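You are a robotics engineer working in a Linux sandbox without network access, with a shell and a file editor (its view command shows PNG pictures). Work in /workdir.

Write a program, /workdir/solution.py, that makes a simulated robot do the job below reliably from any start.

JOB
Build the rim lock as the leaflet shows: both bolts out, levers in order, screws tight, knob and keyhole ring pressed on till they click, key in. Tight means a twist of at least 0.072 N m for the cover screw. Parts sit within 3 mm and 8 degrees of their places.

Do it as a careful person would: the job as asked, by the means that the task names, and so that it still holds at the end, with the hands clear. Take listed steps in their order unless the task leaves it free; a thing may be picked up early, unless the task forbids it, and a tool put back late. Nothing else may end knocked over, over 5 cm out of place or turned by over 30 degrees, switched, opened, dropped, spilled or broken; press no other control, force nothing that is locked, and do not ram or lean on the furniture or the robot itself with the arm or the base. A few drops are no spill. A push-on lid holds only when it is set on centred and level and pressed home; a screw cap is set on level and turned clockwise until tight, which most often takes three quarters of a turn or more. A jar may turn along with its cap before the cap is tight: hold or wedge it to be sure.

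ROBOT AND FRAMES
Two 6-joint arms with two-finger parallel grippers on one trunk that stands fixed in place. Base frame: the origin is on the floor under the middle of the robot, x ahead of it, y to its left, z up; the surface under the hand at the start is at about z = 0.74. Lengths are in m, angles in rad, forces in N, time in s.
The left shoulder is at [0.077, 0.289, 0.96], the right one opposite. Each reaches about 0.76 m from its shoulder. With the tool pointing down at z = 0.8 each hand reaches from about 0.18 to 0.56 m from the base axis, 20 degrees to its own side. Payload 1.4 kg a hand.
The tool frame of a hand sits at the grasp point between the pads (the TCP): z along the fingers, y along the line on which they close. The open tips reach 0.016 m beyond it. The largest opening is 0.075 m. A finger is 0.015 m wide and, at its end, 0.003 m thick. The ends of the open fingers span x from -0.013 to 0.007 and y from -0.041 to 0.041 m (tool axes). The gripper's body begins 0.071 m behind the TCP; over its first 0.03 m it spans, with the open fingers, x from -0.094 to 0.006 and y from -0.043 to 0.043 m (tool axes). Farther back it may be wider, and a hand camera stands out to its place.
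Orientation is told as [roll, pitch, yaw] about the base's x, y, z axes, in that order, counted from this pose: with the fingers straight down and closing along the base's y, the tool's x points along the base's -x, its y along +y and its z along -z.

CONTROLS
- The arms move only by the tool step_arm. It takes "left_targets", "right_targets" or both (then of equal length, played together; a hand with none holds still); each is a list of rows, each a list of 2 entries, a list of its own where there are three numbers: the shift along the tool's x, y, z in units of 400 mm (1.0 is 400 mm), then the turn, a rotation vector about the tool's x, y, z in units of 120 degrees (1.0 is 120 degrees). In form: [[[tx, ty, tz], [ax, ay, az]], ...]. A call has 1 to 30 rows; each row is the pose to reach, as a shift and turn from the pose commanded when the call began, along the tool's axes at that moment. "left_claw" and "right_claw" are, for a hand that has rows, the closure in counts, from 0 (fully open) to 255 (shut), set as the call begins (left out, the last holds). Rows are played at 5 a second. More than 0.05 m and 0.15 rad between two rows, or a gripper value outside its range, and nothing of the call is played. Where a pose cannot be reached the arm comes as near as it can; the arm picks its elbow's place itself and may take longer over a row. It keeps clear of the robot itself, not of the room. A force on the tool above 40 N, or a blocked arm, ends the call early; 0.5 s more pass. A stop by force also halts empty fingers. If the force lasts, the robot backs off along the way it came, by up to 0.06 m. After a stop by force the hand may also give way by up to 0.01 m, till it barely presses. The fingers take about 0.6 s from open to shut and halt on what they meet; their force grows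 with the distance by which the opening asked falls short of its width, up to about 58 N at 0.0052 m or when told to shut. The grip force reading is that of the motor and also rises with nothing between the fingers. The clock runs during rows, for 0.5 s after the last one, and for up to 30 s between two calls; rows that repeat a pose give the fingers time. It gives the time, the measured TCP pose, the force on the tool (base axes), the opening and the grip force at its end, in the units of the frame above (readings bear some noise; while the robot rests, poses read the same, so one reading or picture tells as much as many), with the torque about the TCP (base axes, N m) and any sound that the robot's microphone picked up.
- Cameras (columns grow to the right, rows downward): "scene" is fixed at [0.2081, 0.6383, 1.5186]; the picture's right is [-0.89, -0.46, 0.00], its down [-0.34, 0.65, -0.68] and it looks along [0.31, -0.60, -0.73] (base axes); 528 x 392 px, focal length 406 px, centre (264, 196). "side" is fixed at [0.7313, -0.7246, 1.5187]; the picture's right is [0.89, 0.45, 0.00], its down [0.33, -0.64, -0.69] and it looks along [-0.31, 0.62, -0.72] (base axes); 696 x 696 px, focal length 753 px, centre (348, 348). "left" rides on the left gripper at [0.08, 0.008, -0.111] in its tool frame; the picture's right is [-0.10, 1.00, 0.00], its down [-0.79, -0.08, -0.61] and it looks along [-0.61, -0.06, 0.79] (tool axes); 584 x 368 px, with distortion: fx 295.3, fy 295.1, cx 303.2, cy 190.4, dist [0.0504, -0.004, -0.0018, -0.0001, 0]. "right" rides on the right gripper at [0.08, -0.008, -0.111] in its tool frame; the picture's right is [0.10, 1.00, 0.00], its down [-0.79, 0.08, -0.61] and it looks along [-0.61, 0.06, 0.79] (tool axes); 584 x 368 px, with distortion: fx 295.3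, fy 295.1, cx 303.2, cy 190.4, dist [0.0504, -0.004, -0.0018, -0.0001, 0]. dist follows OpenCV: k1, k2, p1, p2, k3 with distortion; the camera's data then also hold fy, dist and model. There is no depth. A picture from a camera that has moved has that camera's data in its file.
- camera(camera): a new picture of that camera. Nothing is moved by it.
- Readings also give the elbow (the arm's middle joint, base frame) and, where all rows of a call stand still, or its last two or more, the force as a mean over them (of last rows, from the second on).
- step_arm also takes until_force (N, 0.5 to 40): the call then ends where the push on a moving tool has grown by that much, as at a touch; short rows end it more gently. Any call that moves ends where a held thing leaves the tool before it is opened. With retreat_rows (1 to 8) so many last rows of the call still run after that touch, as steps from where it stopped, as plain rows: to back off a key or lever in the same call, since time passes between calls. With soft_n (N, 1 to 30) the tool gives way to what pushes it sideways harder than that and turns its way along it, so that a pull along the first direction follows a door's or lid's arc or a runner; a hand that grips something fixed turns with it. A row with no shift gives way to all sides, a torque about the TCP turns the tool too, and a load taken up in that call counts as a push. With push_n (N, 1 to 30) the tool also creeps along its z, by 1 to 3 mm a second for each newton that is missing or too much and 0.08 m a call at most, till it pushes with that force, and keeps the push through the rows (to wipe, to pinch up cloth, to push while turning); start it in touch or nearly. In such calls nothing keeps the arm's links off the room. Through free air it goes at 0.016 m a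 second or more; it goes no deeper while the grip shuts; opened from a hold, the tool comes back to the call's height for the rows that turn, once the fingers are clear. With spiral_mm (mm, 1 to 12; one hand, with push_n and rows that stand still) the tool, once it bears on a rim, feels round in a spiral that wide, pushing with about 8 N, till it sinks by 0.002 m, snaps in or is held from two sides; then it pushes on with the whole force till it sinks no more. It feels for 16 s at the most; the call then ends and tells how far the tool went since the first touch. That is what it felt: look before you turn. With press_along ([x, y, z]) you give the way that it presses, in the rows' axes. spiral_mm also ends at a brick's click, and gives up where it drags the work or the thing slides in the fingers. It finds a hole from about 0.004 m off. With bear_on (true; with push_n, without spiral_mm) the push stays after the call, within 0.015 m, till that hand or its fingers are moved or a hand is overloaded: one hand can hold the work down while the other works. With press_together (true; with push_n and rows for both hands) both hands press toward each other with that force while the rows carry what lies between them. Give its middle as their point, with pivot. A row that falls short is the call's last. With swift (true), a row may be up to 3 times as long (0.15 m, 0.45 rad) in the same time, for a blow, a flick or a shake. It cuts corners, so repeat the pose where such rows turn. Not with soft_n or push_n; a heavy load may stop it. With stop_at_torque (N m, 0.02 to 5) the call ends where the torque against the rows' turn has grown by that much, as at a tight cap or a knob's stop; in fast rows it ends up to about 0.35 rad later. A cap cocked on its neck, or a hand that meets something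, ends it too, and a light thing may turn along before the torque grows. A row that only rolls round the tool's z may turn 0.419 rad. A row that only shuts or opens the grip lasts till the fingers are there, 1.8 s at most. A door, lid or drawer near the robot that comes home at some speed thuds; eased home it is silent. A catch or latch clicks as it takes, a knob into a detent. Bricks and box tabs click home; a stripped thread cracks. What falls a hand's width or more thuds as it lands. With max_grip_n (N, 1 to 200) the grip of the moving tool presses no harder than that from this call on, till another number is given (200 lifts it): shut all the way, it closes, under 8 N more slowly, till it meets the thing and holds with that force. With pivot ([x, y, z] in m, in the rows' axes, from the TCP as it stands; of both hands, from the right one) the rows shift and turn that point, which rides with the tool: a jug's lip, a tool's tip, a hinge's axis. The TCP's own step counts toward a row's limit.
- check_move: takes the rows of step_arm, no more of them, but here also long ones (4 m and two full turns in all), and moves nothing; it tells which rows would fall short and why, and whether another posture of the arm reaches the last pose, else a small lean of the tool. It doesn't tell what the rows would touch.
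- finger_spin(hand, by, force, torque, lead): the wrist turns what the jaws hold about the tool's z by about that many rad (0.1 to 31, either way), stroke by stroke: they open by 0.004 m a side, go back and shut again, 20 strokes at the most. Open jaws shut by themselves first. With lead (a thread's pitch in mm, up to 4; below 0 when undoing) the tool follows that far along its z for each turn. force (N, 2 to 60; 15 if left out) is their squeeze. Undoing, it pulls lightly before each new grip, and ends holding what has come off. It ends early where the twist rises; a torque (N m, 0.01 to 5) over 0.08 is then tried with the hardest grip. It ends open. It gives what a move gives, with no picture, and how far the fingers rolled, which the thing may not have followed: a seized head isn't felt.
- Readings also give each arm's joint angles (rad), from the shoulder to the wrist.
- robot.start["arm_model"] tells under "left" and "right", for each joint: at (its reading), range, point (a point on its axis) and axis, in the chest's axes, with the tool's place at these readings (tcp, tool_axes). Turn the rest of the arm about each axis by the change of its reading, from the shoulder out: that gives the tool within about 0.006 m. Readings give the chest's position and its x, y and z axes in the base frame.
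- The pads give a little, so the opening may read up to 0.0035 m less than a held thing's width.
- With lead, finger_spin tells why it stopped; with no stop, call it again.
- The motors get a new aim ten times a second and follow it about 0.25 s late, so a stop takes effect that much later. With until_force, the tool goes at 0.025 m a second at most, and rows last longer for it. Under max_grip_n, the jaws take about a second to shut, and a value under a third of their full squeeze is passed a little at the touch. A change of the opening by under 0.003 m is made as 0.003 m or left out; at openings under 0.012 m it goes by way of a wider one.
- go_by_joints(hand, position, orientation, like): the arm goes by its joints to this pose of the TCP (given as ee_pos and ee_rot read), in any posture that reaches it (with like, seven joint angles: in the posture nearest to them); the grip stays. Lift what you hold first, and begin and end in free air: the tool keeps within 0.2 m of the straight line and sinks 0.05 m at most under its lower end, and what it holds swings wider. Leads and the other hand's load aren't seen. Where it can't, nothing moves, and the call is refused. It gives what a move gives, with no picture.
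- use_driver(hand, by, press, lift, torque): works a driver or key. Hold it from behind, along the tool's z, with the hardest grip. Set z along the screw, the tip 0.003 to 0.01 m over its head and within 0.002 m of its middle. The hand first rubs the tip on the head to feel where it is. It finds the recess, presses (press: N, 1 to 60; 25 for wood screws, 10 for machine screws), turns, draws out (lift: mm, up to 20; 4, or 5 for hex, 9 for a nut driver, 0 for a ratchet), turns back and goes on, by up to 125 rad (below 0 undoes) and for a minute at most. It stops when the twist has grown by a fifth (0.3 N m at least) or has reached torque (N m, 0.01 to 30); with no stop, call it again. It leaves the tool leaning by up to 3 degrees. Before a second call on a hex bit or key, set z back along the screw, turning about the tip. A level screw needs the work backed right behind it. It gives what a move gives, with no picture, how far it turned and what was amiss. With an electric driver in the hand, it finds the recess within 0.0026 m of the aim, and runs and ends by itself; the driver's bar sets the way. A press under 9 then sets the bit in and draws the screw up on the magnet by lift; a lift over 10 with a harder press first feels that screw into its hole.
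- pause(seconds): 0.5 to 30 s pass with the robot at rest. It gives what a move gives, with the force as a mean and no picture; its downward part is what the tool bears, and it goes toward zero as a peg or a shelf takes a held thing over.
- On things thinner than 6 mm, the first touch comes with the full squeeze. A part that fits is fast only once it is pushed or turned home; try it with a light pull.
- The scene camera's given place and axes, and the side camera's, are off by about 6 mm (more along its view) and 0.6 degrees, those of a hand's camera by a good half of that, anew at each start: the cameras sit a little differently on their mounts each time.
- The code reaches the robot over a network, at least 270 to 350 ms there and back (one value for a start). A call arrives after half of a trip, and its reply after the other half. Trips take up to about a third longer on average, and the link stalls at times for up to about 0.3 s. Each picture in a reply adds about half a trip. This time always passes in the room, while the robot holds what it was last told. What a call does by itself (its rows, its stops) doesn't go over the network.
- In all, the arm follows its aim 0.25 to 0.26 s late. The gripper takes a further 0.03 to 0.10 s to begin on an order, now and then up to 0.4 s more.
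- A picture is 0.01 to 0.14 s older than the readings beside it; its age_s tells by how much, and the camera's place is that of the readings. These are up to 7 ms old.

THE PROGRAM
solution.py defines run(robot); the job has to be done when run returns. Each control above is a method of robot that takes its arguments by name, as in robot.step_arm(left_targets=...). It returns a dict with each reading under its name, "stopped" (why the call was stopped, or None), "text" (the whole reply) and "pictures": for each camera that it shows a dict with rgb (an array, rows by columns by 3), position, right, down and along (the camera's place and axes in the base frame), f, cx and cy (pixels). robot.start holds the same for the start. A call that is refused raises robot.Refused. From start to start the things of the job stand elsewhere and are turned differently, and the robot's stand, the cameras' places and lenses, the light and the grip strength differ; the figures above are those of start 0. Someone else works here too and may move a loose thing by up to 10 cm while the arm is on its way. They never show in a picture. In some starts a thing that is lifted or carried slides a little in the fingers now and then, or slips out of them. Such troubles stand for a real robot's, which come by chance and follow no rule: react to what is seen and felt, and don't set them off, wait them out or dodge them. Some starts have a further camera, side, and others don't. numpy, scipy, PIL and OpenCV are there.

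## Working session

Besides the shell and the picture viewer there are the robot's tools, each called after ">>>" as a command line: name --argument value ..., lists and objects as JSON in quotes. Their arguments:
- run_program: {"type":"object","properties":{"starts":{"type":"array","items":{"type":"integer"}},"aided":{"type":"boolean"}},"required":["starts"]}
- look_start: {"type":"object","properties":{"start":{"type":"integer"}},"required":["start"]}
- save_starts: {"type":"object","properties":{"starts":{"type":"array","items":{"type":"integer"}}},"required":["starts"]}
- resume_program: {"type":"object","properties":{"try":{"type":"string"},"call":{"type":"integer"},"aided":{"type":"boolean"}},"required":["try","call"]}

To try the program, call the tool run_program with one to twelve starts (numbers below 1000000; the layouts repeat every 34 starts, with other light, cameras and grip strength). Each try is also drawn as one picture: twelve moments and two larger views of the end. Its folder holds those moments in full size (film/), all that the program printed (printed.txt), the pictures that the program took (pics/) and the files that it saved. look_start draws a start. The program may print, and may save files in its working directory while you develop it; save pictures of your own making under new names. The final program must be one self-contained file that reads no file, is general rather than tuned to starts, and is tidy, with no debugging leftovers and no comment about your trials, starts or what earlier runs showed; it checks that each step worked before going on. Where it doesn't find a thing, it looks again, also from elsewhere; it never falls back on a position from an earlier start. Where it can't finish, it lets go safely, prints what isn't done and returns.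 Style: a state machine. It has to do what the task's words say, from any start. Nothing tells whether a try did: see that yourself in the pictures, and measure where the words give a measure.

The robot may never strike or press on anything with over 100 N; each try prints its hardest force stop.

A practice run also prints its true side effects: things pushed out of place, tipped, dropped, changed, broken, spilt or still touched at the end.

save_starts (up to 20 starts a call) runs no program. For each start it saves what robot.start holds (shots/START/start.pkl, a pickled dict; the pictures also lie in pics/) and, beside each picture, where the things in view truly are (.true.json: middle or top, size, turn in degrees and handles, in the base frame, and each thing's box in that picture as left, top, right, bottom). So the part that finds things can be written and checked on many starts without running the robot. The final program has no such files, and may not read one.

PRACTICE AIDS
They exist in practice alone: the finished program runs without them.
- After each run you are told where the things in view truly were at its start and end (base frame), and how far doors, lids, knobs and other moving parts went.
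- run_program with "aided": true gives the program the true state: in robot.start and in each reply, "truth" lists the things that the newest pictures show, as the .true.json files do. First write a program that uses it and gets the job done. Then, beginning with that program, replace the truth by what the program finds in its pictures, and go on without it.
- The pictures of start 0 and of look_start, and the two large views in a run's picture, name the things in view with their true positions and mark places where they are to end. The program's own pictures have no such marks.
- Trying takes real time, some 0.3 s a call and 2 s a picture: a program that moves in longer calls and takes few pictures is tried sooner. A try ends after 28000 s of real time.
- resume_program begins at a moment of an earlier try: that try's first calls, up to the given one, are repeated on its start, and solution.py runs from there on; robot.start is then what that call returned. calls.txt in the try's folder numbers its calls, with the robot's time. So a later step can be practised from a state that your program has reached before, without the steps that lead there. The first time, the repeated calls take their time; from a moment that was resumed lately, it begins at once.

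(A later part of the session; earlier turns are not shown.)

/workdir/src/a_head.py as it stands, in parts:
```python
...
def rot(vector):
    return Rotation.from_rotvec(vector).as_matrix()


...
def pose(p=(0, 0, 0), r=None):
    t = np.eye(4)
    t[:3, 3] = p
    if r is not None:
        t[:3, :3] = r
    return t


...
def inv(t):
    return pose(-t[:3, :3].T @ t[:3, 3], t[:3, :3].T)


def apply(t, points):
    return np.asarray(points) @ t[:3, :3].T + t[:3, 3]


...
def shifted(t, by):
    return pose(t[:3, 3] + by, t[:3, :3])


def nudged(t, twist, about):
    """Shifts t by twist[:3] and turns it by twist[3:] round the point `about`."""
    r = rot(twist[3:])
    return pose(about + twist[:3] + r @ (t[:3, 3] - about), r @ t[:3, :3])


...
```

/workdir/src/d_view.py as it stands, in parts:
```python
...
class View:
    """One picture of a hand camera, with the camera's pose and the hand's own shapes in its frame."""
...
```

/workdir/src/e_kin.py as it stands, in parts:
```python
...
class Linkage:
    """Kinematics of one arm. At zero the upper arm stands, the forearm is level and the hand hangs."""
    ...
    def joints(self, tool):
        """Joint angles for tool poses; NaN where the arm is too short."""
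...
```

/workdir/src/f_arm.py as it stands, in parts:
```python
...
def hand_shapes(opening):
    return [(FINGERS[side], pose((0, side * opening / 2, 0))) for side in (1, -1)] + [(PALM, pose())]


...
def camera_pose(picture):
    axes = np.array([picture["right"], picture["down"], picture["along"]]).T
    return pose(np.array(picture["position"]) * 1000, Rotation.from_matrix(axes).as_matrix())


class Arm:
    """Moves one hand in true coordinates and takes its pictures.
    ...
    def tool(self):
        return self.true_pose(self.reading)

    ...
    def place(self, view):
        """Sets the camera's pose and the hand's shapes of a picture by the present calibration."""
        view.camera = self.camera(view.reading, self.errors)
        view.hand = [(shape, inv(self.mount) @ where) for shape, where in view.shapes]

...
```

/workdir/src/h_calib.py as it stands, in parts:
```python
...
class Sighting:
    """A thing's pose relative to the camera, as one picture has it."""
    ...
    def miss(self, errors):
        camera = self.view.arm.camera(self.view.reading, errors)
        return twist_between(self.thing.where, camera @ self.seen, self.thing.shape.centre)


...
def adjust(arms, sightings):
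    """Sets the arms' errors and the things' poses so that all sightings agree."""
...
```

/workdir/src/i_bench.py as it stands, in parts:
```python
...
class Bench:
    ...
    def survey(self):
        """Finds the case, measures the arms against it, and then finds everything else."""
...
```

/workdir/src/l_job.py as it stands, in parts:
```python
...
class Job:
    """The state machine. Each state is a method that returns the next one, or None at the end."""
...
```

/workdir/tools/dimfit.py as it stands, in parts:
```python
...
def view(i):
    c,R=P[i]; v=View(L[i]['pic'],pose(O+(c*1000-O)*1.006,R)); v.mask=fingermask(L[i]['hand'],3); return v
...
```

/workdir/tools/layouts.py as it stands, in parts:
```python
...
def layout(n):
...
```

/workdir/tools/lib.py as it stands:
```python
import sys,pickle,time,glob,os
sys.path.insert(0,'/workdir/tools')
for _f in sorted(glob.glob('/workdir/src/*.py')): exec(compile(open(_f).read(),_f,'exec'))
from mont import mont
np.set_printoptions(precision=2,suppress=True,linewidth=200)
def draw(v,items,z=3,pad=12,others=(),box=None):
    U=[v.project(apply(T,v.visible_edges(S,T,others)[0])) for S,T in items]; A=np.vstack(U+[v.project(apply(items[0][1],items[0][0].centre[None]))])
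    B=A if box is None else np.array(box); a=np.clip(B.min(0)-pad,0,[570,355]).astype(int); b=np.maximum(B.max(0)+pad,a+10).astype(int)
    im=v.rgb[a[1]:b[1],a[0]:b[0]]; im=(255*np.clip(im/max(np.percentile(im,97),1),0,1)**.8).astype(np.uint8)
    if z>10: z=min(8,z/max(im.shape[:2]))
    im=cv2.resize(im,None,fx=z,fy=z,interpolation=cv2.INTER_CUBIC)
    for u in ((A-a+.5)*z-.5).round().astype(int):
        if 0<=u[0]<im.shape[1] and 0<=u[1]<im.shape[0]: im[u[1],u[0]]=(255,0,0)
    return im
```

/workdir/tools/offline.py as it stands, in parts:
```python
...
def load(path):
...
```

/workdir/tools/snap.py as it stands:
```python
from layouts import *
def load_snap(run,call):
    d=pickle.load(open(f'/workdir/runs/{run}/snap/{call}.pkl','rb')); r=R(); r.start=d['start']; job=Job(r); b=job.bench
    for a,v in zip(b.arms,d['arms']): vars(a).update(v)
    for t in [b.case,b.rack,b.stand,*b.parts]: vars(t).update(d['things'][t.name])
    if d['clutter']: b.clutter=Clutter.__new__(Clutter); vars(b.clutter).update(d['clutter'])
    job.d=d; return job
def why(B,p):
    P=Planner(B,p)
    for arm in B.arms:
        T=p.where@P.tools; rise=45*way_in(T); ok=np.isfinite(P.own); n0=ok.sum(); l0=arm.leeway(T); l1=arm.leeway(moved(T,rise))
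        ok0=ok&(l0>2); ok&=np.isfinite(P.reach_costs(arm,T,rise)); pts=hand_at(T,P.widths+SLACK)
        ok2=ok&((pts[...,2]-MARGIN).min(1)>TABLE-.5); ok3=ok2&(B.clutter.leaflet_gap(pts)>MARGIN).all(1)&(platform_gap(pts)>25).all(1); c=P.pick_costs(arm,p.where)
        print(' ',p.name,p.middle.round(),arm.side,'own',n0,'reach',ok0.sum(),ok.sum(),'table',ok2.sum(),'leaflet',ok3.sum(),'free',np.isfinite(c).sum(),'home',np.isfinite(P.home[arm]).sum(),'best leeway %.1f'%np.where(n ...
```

```bash
cd /workdir && export OMP_NUM_THREADS=1 && cat > /tmp/t.py <<'E'
import sys; sys.path.insert(0,'/workdir/tools')
from snap import *
for run,n in (('016_start7',7),('016_start0',0),('016_start16',16),('016_start19',19)):
    c=sorted(int(os.path.basename(f)[:-4]) for f in glob.glob(f'/workdir/runs/{run}/snap/*'))[1]
    j=load_snap(run,c); B=j.bench; T=layout(n)
    print(run,[ (p.name[:3],(p.middle-q.middle)[:2].round().tolist()) for p,q in zip(B.parts,T.parts) if p.where is not None and q.where is not None])
    for a in B.arms: print('  ',np.degrees(a.errors[:6]).round(1),(a.errors[6:10]/Arm.ERROR_DOUBT[6:10]).round(1),a.errors[10:13].round(1),np.degrees(a.errors[13:16]).round(1),a.errors[16:19].round(1),np.degrees(a.errors[19:]).round(1))
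E
python /tmp/t.py
```

```text
016_start7 [('dea', [-21.0, 3.0]), ('red', [-19.0, 5.0]), ('yel', [-20.0, 3.0]), ('gre', [-19.0, 6.0]), ('blu', [-20.0, 4.0]), ('whi', [-20.0, 3.0]), ('lat', [-15.0, 2.0]), ('fol', [-18.0, 1.0]), ('spr', [11.0, 574.0]), ('cov', [-15.0, 3.0]), ('fir', [-21.0, 2.0]), ('sec', [-21.0, 4.0]), ('spi', [-21.0, 6.0]), ('ros', [-20.0, 6.0]), ('kno', [-24.0, 5.0]), ('key', [-17.0, 4.0])]
   [ 0.2 -0.1 -0.3  4.1  1.4  2.7] [0.5 0.3 0.6 0.5] [-0.1 -0.1 -1. ] [ 0.1  0.1 -0. ] [ 0.3 -0.9 -3.4] [-0.1 -0.6  0. ]
   [ 0.4 -0.5 -0.2  6.   0.3  1.8] [ 0.9 -0.2  1.   1.3] [-0.  -1.4 -0.9] [-0.2  0.1 -0. ] [-0.2  0.8 -4.6] [ 0.3 -0.5  0.1]
016_start0 [('dea', [-1.0, -3.0]), ('red', [1.0, -3.0]), ('yel', [0.0, -2.0]), ('gre', [1.0, -3.0]), ('blu', [0.0, -2.0]), ('whi', [0.0, -3.0]), ('lat', [-0.0, -2.0]), ('fol', [-0.0, -2.0]), ('spr', [0.0, -4.0]), ('cov', [-1.0, -4.0]), ('fir', [372.0, -895.0]), ('sec', [-60.0, 458.0]), ('spi', [2.0, -4.0]), ('ros', [2.0, -3.0]), ('kno', [2.0, -1.0]), ('key', [1.0, -4.0])]
   [ 0.2  0.3 -0.3  0.3 -0.8  2.9] [0.5 0.1 0.7 0.5] [-0.2 -0.3  1.2] [ 0.2  0.1 -0. ] [ 0.2 -0.4 -2.7] [-0.1 -1.1  0. ]
   [ 0.4 -0.9 -0.4 -0.5 -2.2  1.3] [ 0.7  0.6 -0.   0.4] [-0.   0.3  0.2] [ 0.2 -0.  -0.1] [-0.3  0.3 -3.1] [ 0.5 -0.6  0. ]
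016_start16 [('dea', [-5.0, 11.0]), ('red', [-8.0, 11.0]), ('yel', [-8.0, 7.0]), ('gre', [-8.0, 11.0]), ('blu', [-8.0, 9.0]), ('whi', [-8.0, 8.0]), ('lat', [-5.0, 6.0]), ('fol', [-3.0, 6.0]), ('spr', [-5.0, 11.0]), ('cov', [-0.0, 9.0]), ('fir', [-299.0, -147.0]), ('sec', [282.0, 163.0]), ('spi', [-10.0, 8.0]), ('ros', [-11.0, 10.0]), ('kno', [-12.0, 7.0]), ('key', [-9.0, 11.0])]
   [ 1.6 -0.5 -0.1 -1.  -2.3 -3.1] [0.5 0.4 0.4 0.4] [ 0.1 -0.1  1.1] [ 0.3 -0.1  0.1] [-1.2  2.1 -0.9] [-0.  -0.5  0.2]
   [ 0.1 -0.4 -0.4  2.5  2.9 -1.2] [0.8 0.5 0.5 0.7] [-0.3  0.2 -2.1] [-0.1  0.3  0.4] [ 1.2 -2.1 -3.5] [ 0.1 -1.   0. ]
016_start19 [('dea', [5.0, -1.0]), ('red', [5.0, -1.0]), ('yel', [5.0, -0.0]), ('gre', [5.0, -1.0]), ('blu', [5.0, -1.0]), ('whi', [5.0, -1.0]), ('lat', [5.0, -1.0]), ('fol', [4.0, -2.0]), ('spr', [5.0, -2.0]), ('cov', [5.0, -1.0]), ('fir', [5.0, -1.0]), ('sec', [5.0, -1.0]), ('spi', [5.0, -1.0]), ('ros', [5.0, -0.0]), ('kno', [7.0, -0.0]), ('key', [6.0, -2.0])]
   [-0.2  0.1 -0.3 -1.3  0.6  0.6] [0.3 0.5 0.4 0.5] [0.1 0.2 0.9] [ 0.3 -0.  -0.1] [ 1.1 -1.2 -1.6] [ 0.  -0.8 -0. ]
   [-0.   0.2 -0.6 -1.3 -0.6  1.1] [0.5 0.3 0.5 0.9] [ 0.1  0.5 -1.5] [0.3 0.2 0. ] [-1.1  1.3  1.3] [ 0.3 -1.  -0. ]
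```

```bash
cd /workdir && cat tools/offline.py tools/truth.py; cat runs/016_start7/pics/012_right.json
```

```text
from lib import *
from truth import truth
class R: pass
NAMES={'deadbolt':'brass deadbolt','latch':'bevelled brass bolt','follower':'brass follower','spring':'latch spring','cover':'black lock cover','first screw':'cover screw','second screw':'cover screw','spindle':'square spindle','rose':'brass knob rose','keyhole ring':'brass keyhole ring','knob':'white china knob','key':'long bit key'}
def true_of(n,part):
    nm=NAMES.get(part.name,part.name.replace(' lever',' lock lever'))
    return [np.array(t['centre'])*1000 for t in truth(n%34) if t['name']==nm]
def load(path):
    S,L=pickle.load(open(path+'/log.pkl','rb')); r=R(); r.start=S
    A={s:Arm(r,s) for s in('right','left')}; V=[]
    for s,a in A.items(): a.find_eye([l[1] for l in L if l[0]==s][:4])
    for s,p,rd in L:
        if '012_' in path:
            a=A[s]; q=a.linkage.joints(rd)[0]; a.play_taken=np.clip(a.play_taken+a.swing-q,-a.PLAY,a.PLAY); a.swing=q; rd=nudged(rd,np.r_[0,0,0,Z*a.play_taken],a.linkage.base)
        v=View(p); v.arm,v.reading,v.shapes=A[s],rd,hand_shapes(75); A[s].place(v); V.append(v)
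    return A,V
def load_ba(n):
    A,V=load(f'runs/012_start{n}'); E,W,SS=pickle.load(open(f'runs/012_start{n}/ba.pkl','rb'))
    P={p.name:p for p in [*fixtures(),*works(),*trim()]}
    for s,a in A.items(): a.errors=E[s]
    for v in V: v.arm.place(v); v.materials=materials(v)
    for k,w in W.items(): P[k].where=w
    S=[]
    for i,k,seen,w in SS:
        s=Sighting.__new__(Sighting); s.view,s.thing,s.seen,s.weight=V[i],P[k],seen,w; S.append(s)
    return A,V,P,S
import json,glob,sys,os
def truth(n):
    T={}
    for f in sorted(glob.glob(f'/workdir/shots/{n}/pics/*.true.json')):
        for t in json.load(open(f))['things']:
            k=(t['name'],tuple(t.get('centre',t.get('top',[]))))
            T.setdefault(k,dict(t,cams=[]))['cams'].append(os.path.basename(f).split('_')[1].split('.')[0])
    return list(T.values())
if __name__=='__main__':
    for n in sys.argv[1:]:
        print('start',n)
        for t in sorted(truth(n),key=lambda t:t['name']):
            print('  ',{k:v for k,v in t.items() if k!='box'})cat: runs/016_start7/pics/012_right.json: No such file or directory
```

```bash
cd /workdir && export OMP_NUM_THREADS=1 && ls runs/016_start7/pics | grep json | head -30 | tr '\n' ' '; cat $(ls runs/016_start7/pics/0[1-9]*json | head -1); cat > tools/resurvey.py <<'E'
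import sys; sys.path.insert(0,'/workdir/tools')
from snap import *
import json
def pictures(run):
    out=[]
    for f in sorted(glob.glob(f'/workdir/runs/{run}/pics/*.json'),key=lambda f:int(os.path.basename(f).split('_')[0])):
        b=os.path.basename(f)[:-5]; k,side=b.split('_')[:2]
        if int(k) and side in('left','right'):
            p=json.load(open(f)); p['file']=f[:-4]+'png'; p['side']=side; p['call']=int(k); out.append(p)
    return out
def resurvey(run,keep=None):
    d=pickle.load(open(f'/workdir/runs/{run}/snap/0.pkl','rb')); r=R(); r.start=d['start']; B=Job(r).bench; P=pictures(run)
    nominal={a.side:a.mount.copy() for a in B.arms}
    def look(a):
        p=P.pop(0); assert p['side']==a.side; p['rgb']=cv2.imread(p['file'])[:,:,::-1].copy()
        rd=camera_pose(p)@inv(nominal[a.side]); q=a.linkage.joints(rd)[0]; a.play_taken=np.clip(a.play_taken+a.swing-q,-a.PLAY,a.PLAY); a.swing=q
        a.reading=nudged(rd,np.r_[0,0,0,Z*a.play_taken],a.linkage.base)
        v=View(p); v.arm,v.reading,v.shapes=a,a.reading,hand_shapes(75); a.place(v); return v
    for a in B.arms:
        a.look=lambda a=a:look(a); a.travel=a.set_opening=a.park=lambda *x:None
    cal=B.calibrate
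    def calibrate(s): B.last=s; cal(s)
    B.calibrate=calibrate
    B.survey(); return B
def save_sightings(run):
    B=resurvey(run); T=[B.case,B.rack,B.stand,*B.parts]
    pickle.dump(([(a.mount,a.errors) for a in B.arms],{t.name:t.where for t in T},[(B.arms.index(s.view.arm),s.view.reading,s.thing.name,s.seen,s.weight) for s in B.last]),open(f'/workdir/runs/{run}/sight.pkl','wb'))
def load_sightings(run):
    d=pickle.load(open(f'/workdir/runs/{run}/snap/0.pkl','rb')); r=R(); r.start=d['start']; B=Job(r).bench; A,W,SS=pickle.load(open(f'/workdir/runs/{run}/sight.pkl','rb'))
    T={t.name:t for t in [B.case,B.rack,B.stand,*B.parts]}
    for a,(m,e) in zip(B.arms,A): a.mount,a.errors=m,np.r_[e,np.zeros(len(Arm.ERROR_DOUBT)-len(e))]
    for k,w in W.items(): T[k].where=w
    S=[]
    for i,rd,k,seen,w in SS:
        s=Sighting.__new__(Sighting); s.view=R(); s.view.arm,s.view.reading=B.arms[i],rd; s.thing,s.seen,s.weight=T[k],seen,w; S.append(s)
    return B,S
if __name__=='__main__':
    for run in sys.argv[1:]: t=time.time(); save_sightings(run); print(run,time.time()-t,flush=True)
E
timeout 570 python tools/resurvey.py 016_start7 016_start16 016_start0 016_start19
```

```text
000_left.json 000_right.json 000_scene.json 000_side.json 013_right.json 016_right.json 020_right.json 024_right.json 028_right.json 031_right.json 039_left.json 043_left.json 046_left.json 050_left.json 054_left.json 057_left.json 064_left.json 068_left.json 072_left.json 076_left.json 080_left.json 084_left.json 091_right.json 094_right.json 098_right.json 102_right.json 105_right.json 109_right.json 116_left.json 121_left.json {"position": [0.1854, -0.3446, 1.0707], "right": [0.1689, 0.9855, 0.0172], "down": [0.8675, -0.157, 0.472], "along": [0.4679, -0.0648, -0.8814], "f": 295.3, "cx": 303.2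, "cy": 190.4, "fy": 295.1, "dist": [0.0504, -0.004, -0.0018, -0.0001, 0], "model": "radial", "age_s": 0.101}016_start7 96.09316539764404
016_start16 93.01899743080139
016_start0 95.7797589302063
016_start19 94.45712065696716
```

```bash
cd /workdir && export OMP_NUM_THREADS=1 && cat > tools/calfit.py <<'E'
import sys; sys.path.insert(0,'/workdir/tools')
from resurvey import *
base_camera=Arm.camera; D0=Arm.ERROR_DOUBT.copy()
def report(B,S,n,label):
    for _ in range(2): adjust(B.arms,S)
    M=np.array([s.miss(s.view.arm.errors) for s in S]); chi=np.array([m@s.weight@m for m,s in zip(M,S)])
    T=layout(n); d=np.array([(p.middle-q.middle)[:2] for p,q in zip(B.parts,T.parts) if p.where is not None and q.where is not None and p.colour!='steel'])
    cost=(8*np.log1p(chi/8)).sum(); pr=sum(((a.errors/Arm.ERROR_DOUBT)**2).sum() for a in B.arms)
    print('  %-10s n %d cost %.0f prior %.0f  xy rms %.2f truth off %s sd %s'%(label,len(S),cost,pr,np.sqrt(np.median((M[:,:2]**2).sum(1))),d.mean(0).round(1),d.std(0).round(1)))
    for a in B.arms: print('      ',np.degrees(a.errors[:6]).round(1),(a.errors[6:10]/D0[6:10]).round(1),a.errors[10:13].round(1),np.degrees(a.errors[13:16]).round(1),a.errors[16:19].round(1),np.degrees(a.errors[19:22]).round(1),a.errors[22:].round(2))
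def cam_alpha(alpha):
    def camera(self,reading,errors):
        e=errors.copy(); e[10:]=0; t=base_camera(self,reading,e)@inv(self.mount)
        a=alpha if alpha is not None else 1+errors[22]
        t[:3,3]=reading[:3,3]+a*(t[:3,3]-reading[:3,3])
        return nudged(t@self.mount@pose(errors[10:13],rot(errors[13:16])),errors[16:22],self.linkage.base)
    return camera
if __name__=='__main__':
  for run,n in (('016_start7',7),('016_start16',16),('016_start0',0),('016_start19',19)):
    print(run)
    Arm.camera=base_camera; Arm.ERROR_DOUBT=D0; B,S=load_sightings(run); report(B,S,n,'now')
    Arm.camera=cam_alpha(None); Arm.ERROR_DOUBT=np.r_[D0,1.0]; B,S=load_sightings(run); report(B,S,n,'alpha')
E
timeout 570 python tools/calfit.py
```

```text
016_start7
  now        n 113 cost 266 prior 25  xy rms 1.11 truth off [-18.2   3.3] sd [2.4 1.5]
       [ 0.2  0.4 -0.7  4.   1.4  2.8] [0.3 0.5 0.6 0.7] [-0.   0.  -1.1] [ 0.1  0.1 -0. ] [ 0.6 -1.4 -2.7] [-0.  -0.7  0. ] []
       [ 0.4 -0.  -0.5  5.9  0.3  1.8] [ 0.8 -0.   0.9  0.9] [ 0.1 -1.5 -0.1] [-0.2  0.1 -0.1] [-0.6  1.4 -3. ] [ 0.3 -0.6  0. ] []Traceback (most recent call last):
  File "/workdir/tools/calfit.py", line 22, in <module>
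    Arm.camera=cam_alpha(None); Arm.ERROR_DOUBT=np.r_[D0,1.0]; B,S=load_sightings(run); report(B,S,n,'alpha')
                                                                                        ~~~~~~^^^^^^^^^^^^^^^
  File "/workdir/tools/calfit.py", line 5, in report
    for _ in range(2): adjust(B.arms,S)
                       ~~~~~~^^^^^^^^^^
  File "/workdir/src/h_calib.py", line 61, in adjust
    miss = s.miss(errors)
  File "/workdir/src/h_calib.py", line 16, in miss
    camera = self.view.arm.camera(self.view.reading, errors)
  File "/workdir/tools/calfit.py", line 13, in camera
    e=errors.copy(); e[10:]=0; t=base_camera(self,reading,e)@inv(self.mount)
                                 ~~~~~~~~~~~^^^^^^^^^^^^^^^^
  File "/workdir/src/f_arm.py", line 83, in camera
    return nudged(camera, errors[16:], self.linkage.base)
  File "/workdir/src/a_head.py", line 71, in nudged
    r = rot(twist[3:])
  File "/workdir/src/a_head.py", line 30, in rot
    return Rotation.from_rotvec(vector).as_matrix()
           ~~~~~~~~~~~~~~~~~~~~^^^^^^^^
  File "scipy/spatial/transform/_rotation.pyx", line 1280, in scipy.spatial.transform._rotation.Rotation.from_rotvec
ValueError: Expected `rot_vec` to have shape (3,) or (N, 3), got (4,)
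```

```bash
cd /workdir && export OMP_NUM_THREADS=1 && sed -i 's/e=errors.copy(); e\[10:\]=0/e=errors[:22].copy(); e[10:]=0/' tools/calfit.py && timeout 570 python tools/calfit.py
```

```text
016_start7
  now        n 113 cost 266 prior 25  xy rms 1.11 truth off [-18.2   3.3] sd [2.4 1.5]
       [ 0.2  0.4 -0.7  4.   1.4  2.8] [0.3 0.5 0.6 0.7] [-0.   0.  -1.1] [ 0.1  0.1 -0. ] [ 0.6 -1.4 -2.7] [-0.  -0.7  0. ] []
       [ 0.4 -0.  -0.5  5.9  0.3  1.8] [ 0.8 -0.   0.9  0.9] [ 0.1 -1.5 -0.1] [-0.2  0.1 -0.1] [-0.6  1.4 -3. ] [ 0.3 -0.6  0. ] []
  alpha      n 113 cost 228 prior 34  xy rms 1.10 truth off [-18.3   8.4] sd [5.5 2.9]
       [ 0.9  0.2 -0.6  4.   1.4  2.8] [0.4 0.5 0.6 0.7] [-0.1  0.1 -1.1] [ 0.1  0.1 -0. ] [ 4.8 -0.7 -3. ] [-0.1 -0.7  0.1] [-0.01]
       [2.1 1.7 0.5 5.6 0.3 2. ] [-0.2 -1.4  1.6  0.8] [ 0.4 -1.5 -0.5] [-0.2  0.1 -0.1] [-4.8  0.5 -0.7] [ 0.4 -0.6 -1.2] [0.2]
016_start16
  now        n 137 cost 236 prior 21  xy rms 1.48 truth off [-7.6 10.4] sd [4.3 2.6]
       [ 1.8 -0.3 -0.1 -1.1 -2.3 -3.1] [0.5 0.4 0.4 0.3] [ 0.7 -0.3  0.7] [ 0.3  0.  -0. ] [ 0.2  1.4 -0.7] [ 0.1 -0.6  0.2] []
       [ 0.4 -0.1 -0.3  2.7  3.  -1.2] [0.7 0.1 0.7 0.7] [-0.9 -0.5 -1.8] [0.1 0.2 0.5] [-0.2 -1.4 -3.4] [ 0.1 -1.1  0.1] []
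  alpha      n 137 cost 234 prior 21  xy rms 1.47 truth off [-7.6 10.5] sd [4.5 2.7]
       [ 1.8 -0.4 -0.1 -1.  -2.3 -3.1] [0.5 0.4 0.4 0.3] [ 0.6 -0.5  0.8] [ 0.3  0.  -0. ] [ 0.3  1.3 -0.7] [ 0.1 -0.6  0.3] [0.06]
       [ 0.5 -0.2 -0.2  2.7  3.  -1.2] [0.7 0.1 0.7 0.7] [-0.9 -0.6 -1.7] [0.1 0.2 0.5] [-0.3 -1.3 -3.5] [ 0.  -1.1  0. ] [-0.04]
016_start0
  now        n 121 cost 237 prior 15  xy rms 1.92 truth off [ 0.8 -0.5] sd [0.6 0.6]
       [ 0.4  0.6 -0.2  0.1 -0.8  2.9] [0.4 0.  0.7 0.5] [ 0.1 -0.1  1.2] [ 0.4  0.2 -0. ] [ 1.3 -0.4 -2.2] [-0.1 -1.2  0.1] []
       [ 0.6 -0.8 -0.8 -0.7 -2.2  1.2] [ 0.7  1.  -0.2  0.3] [ 0.3 -0.1  0.4] [ 0.3  0.1 -0. ] [-1.3  0.4 -2.3] [ 0.3 -0.8  0.1] []
  alpha      n 121 cost 230 prior 16  xy rms 1.85 truth off [ 0.8 -1. ] sd [0.5 0.6]
       [-0.3  0.5 -0.3  0.3 -0.7  2.8] [0.3 0.  0.7 0.4] [ 0.4 -0.1  1. ] [ 0.3  0.2 -0.1] [ 1.1 -0.  -2.2] [-0.2 -1.2  0.7] [0.18]
       [ 1.4 -0.8 -0.7 -0.8 -2.2  1.1] [ 0.7  1.  -0.2  0.3] [0.1 0.  0.2] [0.3 0.1 0. ] [-1.1  0.  -1.8] [ 0.4 -0.7 -0.6] [-0.17]
016_start19
  now        n 127 cost 283 prior 11  xy rms 1.62 truth off [ 4.7 -1.8] sd [0.8 0.4]
       [-0.3 -0.3 -0.2 -1.3  0.6  0.8] [0.4 0.5 0.3 0.4] [-0.3  0.5  0.9] [0.4 0.1 0.1] [ 1.2 -1.5 -1.9] [-0.1 -0.7 -0. ] []
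       [-0.2  0.4 -0.7 -1.3 -0.5  1.2] [0.5 0.3 0.5 0.8] [-0.   0.6 -0.6] [0.4 0.2 0.1] [-1.2  1.5  1.4] [ 0.2 -1.1 -0. ] []
  alpha      n 127 cost 268 prior 15  xy rms 1.37 truth off [ 4.8 -1.5] sd [0.6 0.5]
       [-0.   1.5 -1.9 -2.   0.7  0.7] [-0.3  1.4  0.3  0.2] [-0.1  0.8 -0.1] [0.4 0.  0. ] [ 1.7 -1.2 -1.4] [-0.2 -0.5 -0.1] [-0.67]
       [-0.3  0.9 -0.9 -1.6 -0.6  1.3] [0.5 0.3 0.5 0.7] [-0.4  0.8 -1. ] [0.4 0.2 0.2] [-1.7  1.2  1.7] [ 0.3 -1.1  0.1] [-0.26]
```

```bash
cd /workdir && export OMP_NUM_THREADS=1 && cat > /tmp/t.py <<'E'
import sys; sys.path.insert(0,'/workdir/tools')
from calfit import *
def cam_links(self,reading,errors):
    L=self.linkage; joints=L.joints(reading); keep=list(L.links); fl=L.flange
    frames = L.frames(joints); weight = apply(reading, (-44, 0, -110))
    levers = [np.cross(f[:3, k], f[:3, 3] - weight)[2] for f, k in zip(frames[1:5], Linkage.AXES[1:5])]
    joints += errors[:6] + np.r_[0, errors[6:10] * levers, 0]
    L.links=[keep[0],shifted(keep[1],errors[22]*X+errors[23]*Y),keep[2],keep[3],shifted(keep[4],errors[24]*X),keep[5]]
    t=L.tool(joints); L.links=keep
    return nudged(t@self.mount@pose(errors[10:13],rot(errors[13:16])),errors[16:22],L.base)
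for run,n in (('016_start7',7),('016_start16',16),('016_start19',19)):
    print(run)
    Arm.camera=base_camera; D=D0.copy(); D[:6]*=3; D[16:19]*=4; Arm.ERROR_DOUBT=D; B,S=load_sightings(run); report(B,S,n,'wide')
    Arm.camera=cam_links; Arm.ERROR_DOUBT=np.r_[D,20,20,20]; B,S=load_sightings(run); report(B,S,n,'links')
E
timeout 570 python /tmp/t.py
```

```text
016_start7
  wide       n 113 cost 265 prior 10  xy rms 1.10 truth off [-18.2   5.8] sd [5.  2.7]
       [ 0.9  0.4 -0.7  4.   1.4  2.9] [0.4 0.5 0.6 0.7] [ 0.1  0.1 -1.2] [0.1 0.1 0. ] [ 3.9 -2.9 -2.9] [-0.  -0.7  0. ] []
       [ 1.1 -0.  -0.7  6.   0.3  1.9] [0.8 0.1 0.8 0.9] [ 0.2 -1.4 -0.1] [-0.2  0.  -0.1] [-4.1 -0.1 -3.4] [ 0.3 -0.6  0. ] []
  links      n 113 cost 233 prior 11  xy rms 1.15 truth off [-18.6   5. ] sd [4.2 2.1]
       [ 0.7  0.3 -0.7  4.   1.4  2.8] [0.4 0.6 0.6 0.7] [ 0.1  0.2 -1.2] [0.1 0.1 0. ] [ 3.1 -1.7 -2.9] [-0.1 -0.7  0. ] [-0.84 -0.16  0.5 ]
       [ 0.7  0.7 -0.7  5.9  0.2  2.2] [ 0.6 -0.2  1.1  1.1] [-0.3 -1.4 -0. ] [-0.2  0.   0.1] [-2.9 -0.2 -3.3] [ 0.2 -0.8  0. ] [-2.63  2.76  0.63]
016_start16
  wide       n 137 cost 235 prior 13  xy rms 1.49 truth off [-8.9 13.6] sd [7.1 4.2]
       [ 2.8 -0.4 -0.1 -1.1 -2.3 -3.2] [0.5 0.5 0.4 0.3] [ 0.5 -0.3  0.6] [ 0.3  0.1 -0.1] [ 5.1 -0.3 -0.8] [ 0.1 -0.5  0. ] []
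       [ 1.2 -0.2 -0.2  2.7  3.  -1.2] [0.7 0.1 0.7 0.6] [-1.  -0.4 -1.9] [0.1 0.2 0.5] [-3.7 -3.4 -3.7] [ 0.1 -1.1  0. ] []
  links      n 137 cost 225 prior 13  xy rms 1.49 truth off [-8.6 13.2] sd [6.9 4.1]
       [ 2.8 -0.2 -0.2 -1.1 -2.3 -3.2] [0.4 0.5 0.4 0.2] [ 0.5 -0.3  0.4] [ 0.3  0.1 -0.1] [ 5.1 -0.5 -0.7] [ 0.  -0.5  0. ] [-0.19  0.2  -0.24]
       [ 1.2 -1.2  0.6  2.8  3.  -1.2] [ 1.2 -0.1  0.8  0.9] [-1.  -1.1 -0.9] [0.1 0.2 0.5] [-4.  -2.8 -4. ] [-0.  -1.2  0. ] [ 3.17 -0.22  0.6 ]
016_start19
  wide       n 127 cost 283 prior 9  xy rms 1.62 truth off [5.4 0.8] sd [1.4 1.1]
       [ 0.3 -0.3 -0.2 -1.3  0.6  0.8] [0.4 0.5 0.3 0.3] [-0.2  0.6  0.8] [0.4 0.1 0.1] [ 4.1 -3.1 -2. ] [-0.1 -0.7  0. ] []
       [ 0.4  0.5 -0.7 -1.3 -0.5  1.2] [0.5 0.3 0.4 0.8] [ 0.   0.6 -0.6] [0.4 0.1 0.1] [-5.1 -0.1  1.6] [ 0.2 -1.1 -0. ] []
  links      n 127 cost 275 prior 10  xy rms 1.56 truth off [5.6 1.1] sd [1.5 1.2]
       [ 0.3  0.1 -0.6 -1.3  0.6  0.9] [0.2 0.7 0.3 0.3] [-0.3  0.7  0.7] [0.4 0.1 0.1] [ 4.5 -3.4 -1.4] [-0.1 -0.6  0. ] [-0.36  0.64 -0.76]
       [ 0.5  0.2 -1.4 -1.1 -0.6  1.3] [0.6 0.9 0.2 0.9] [-0.1  0.3 -0.2] [0.4 0.1 0.1] [-5.7 -0.1  0.2] [ 0.1 -1.2 -0. ] [-2.06  0.72  3.23]
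```

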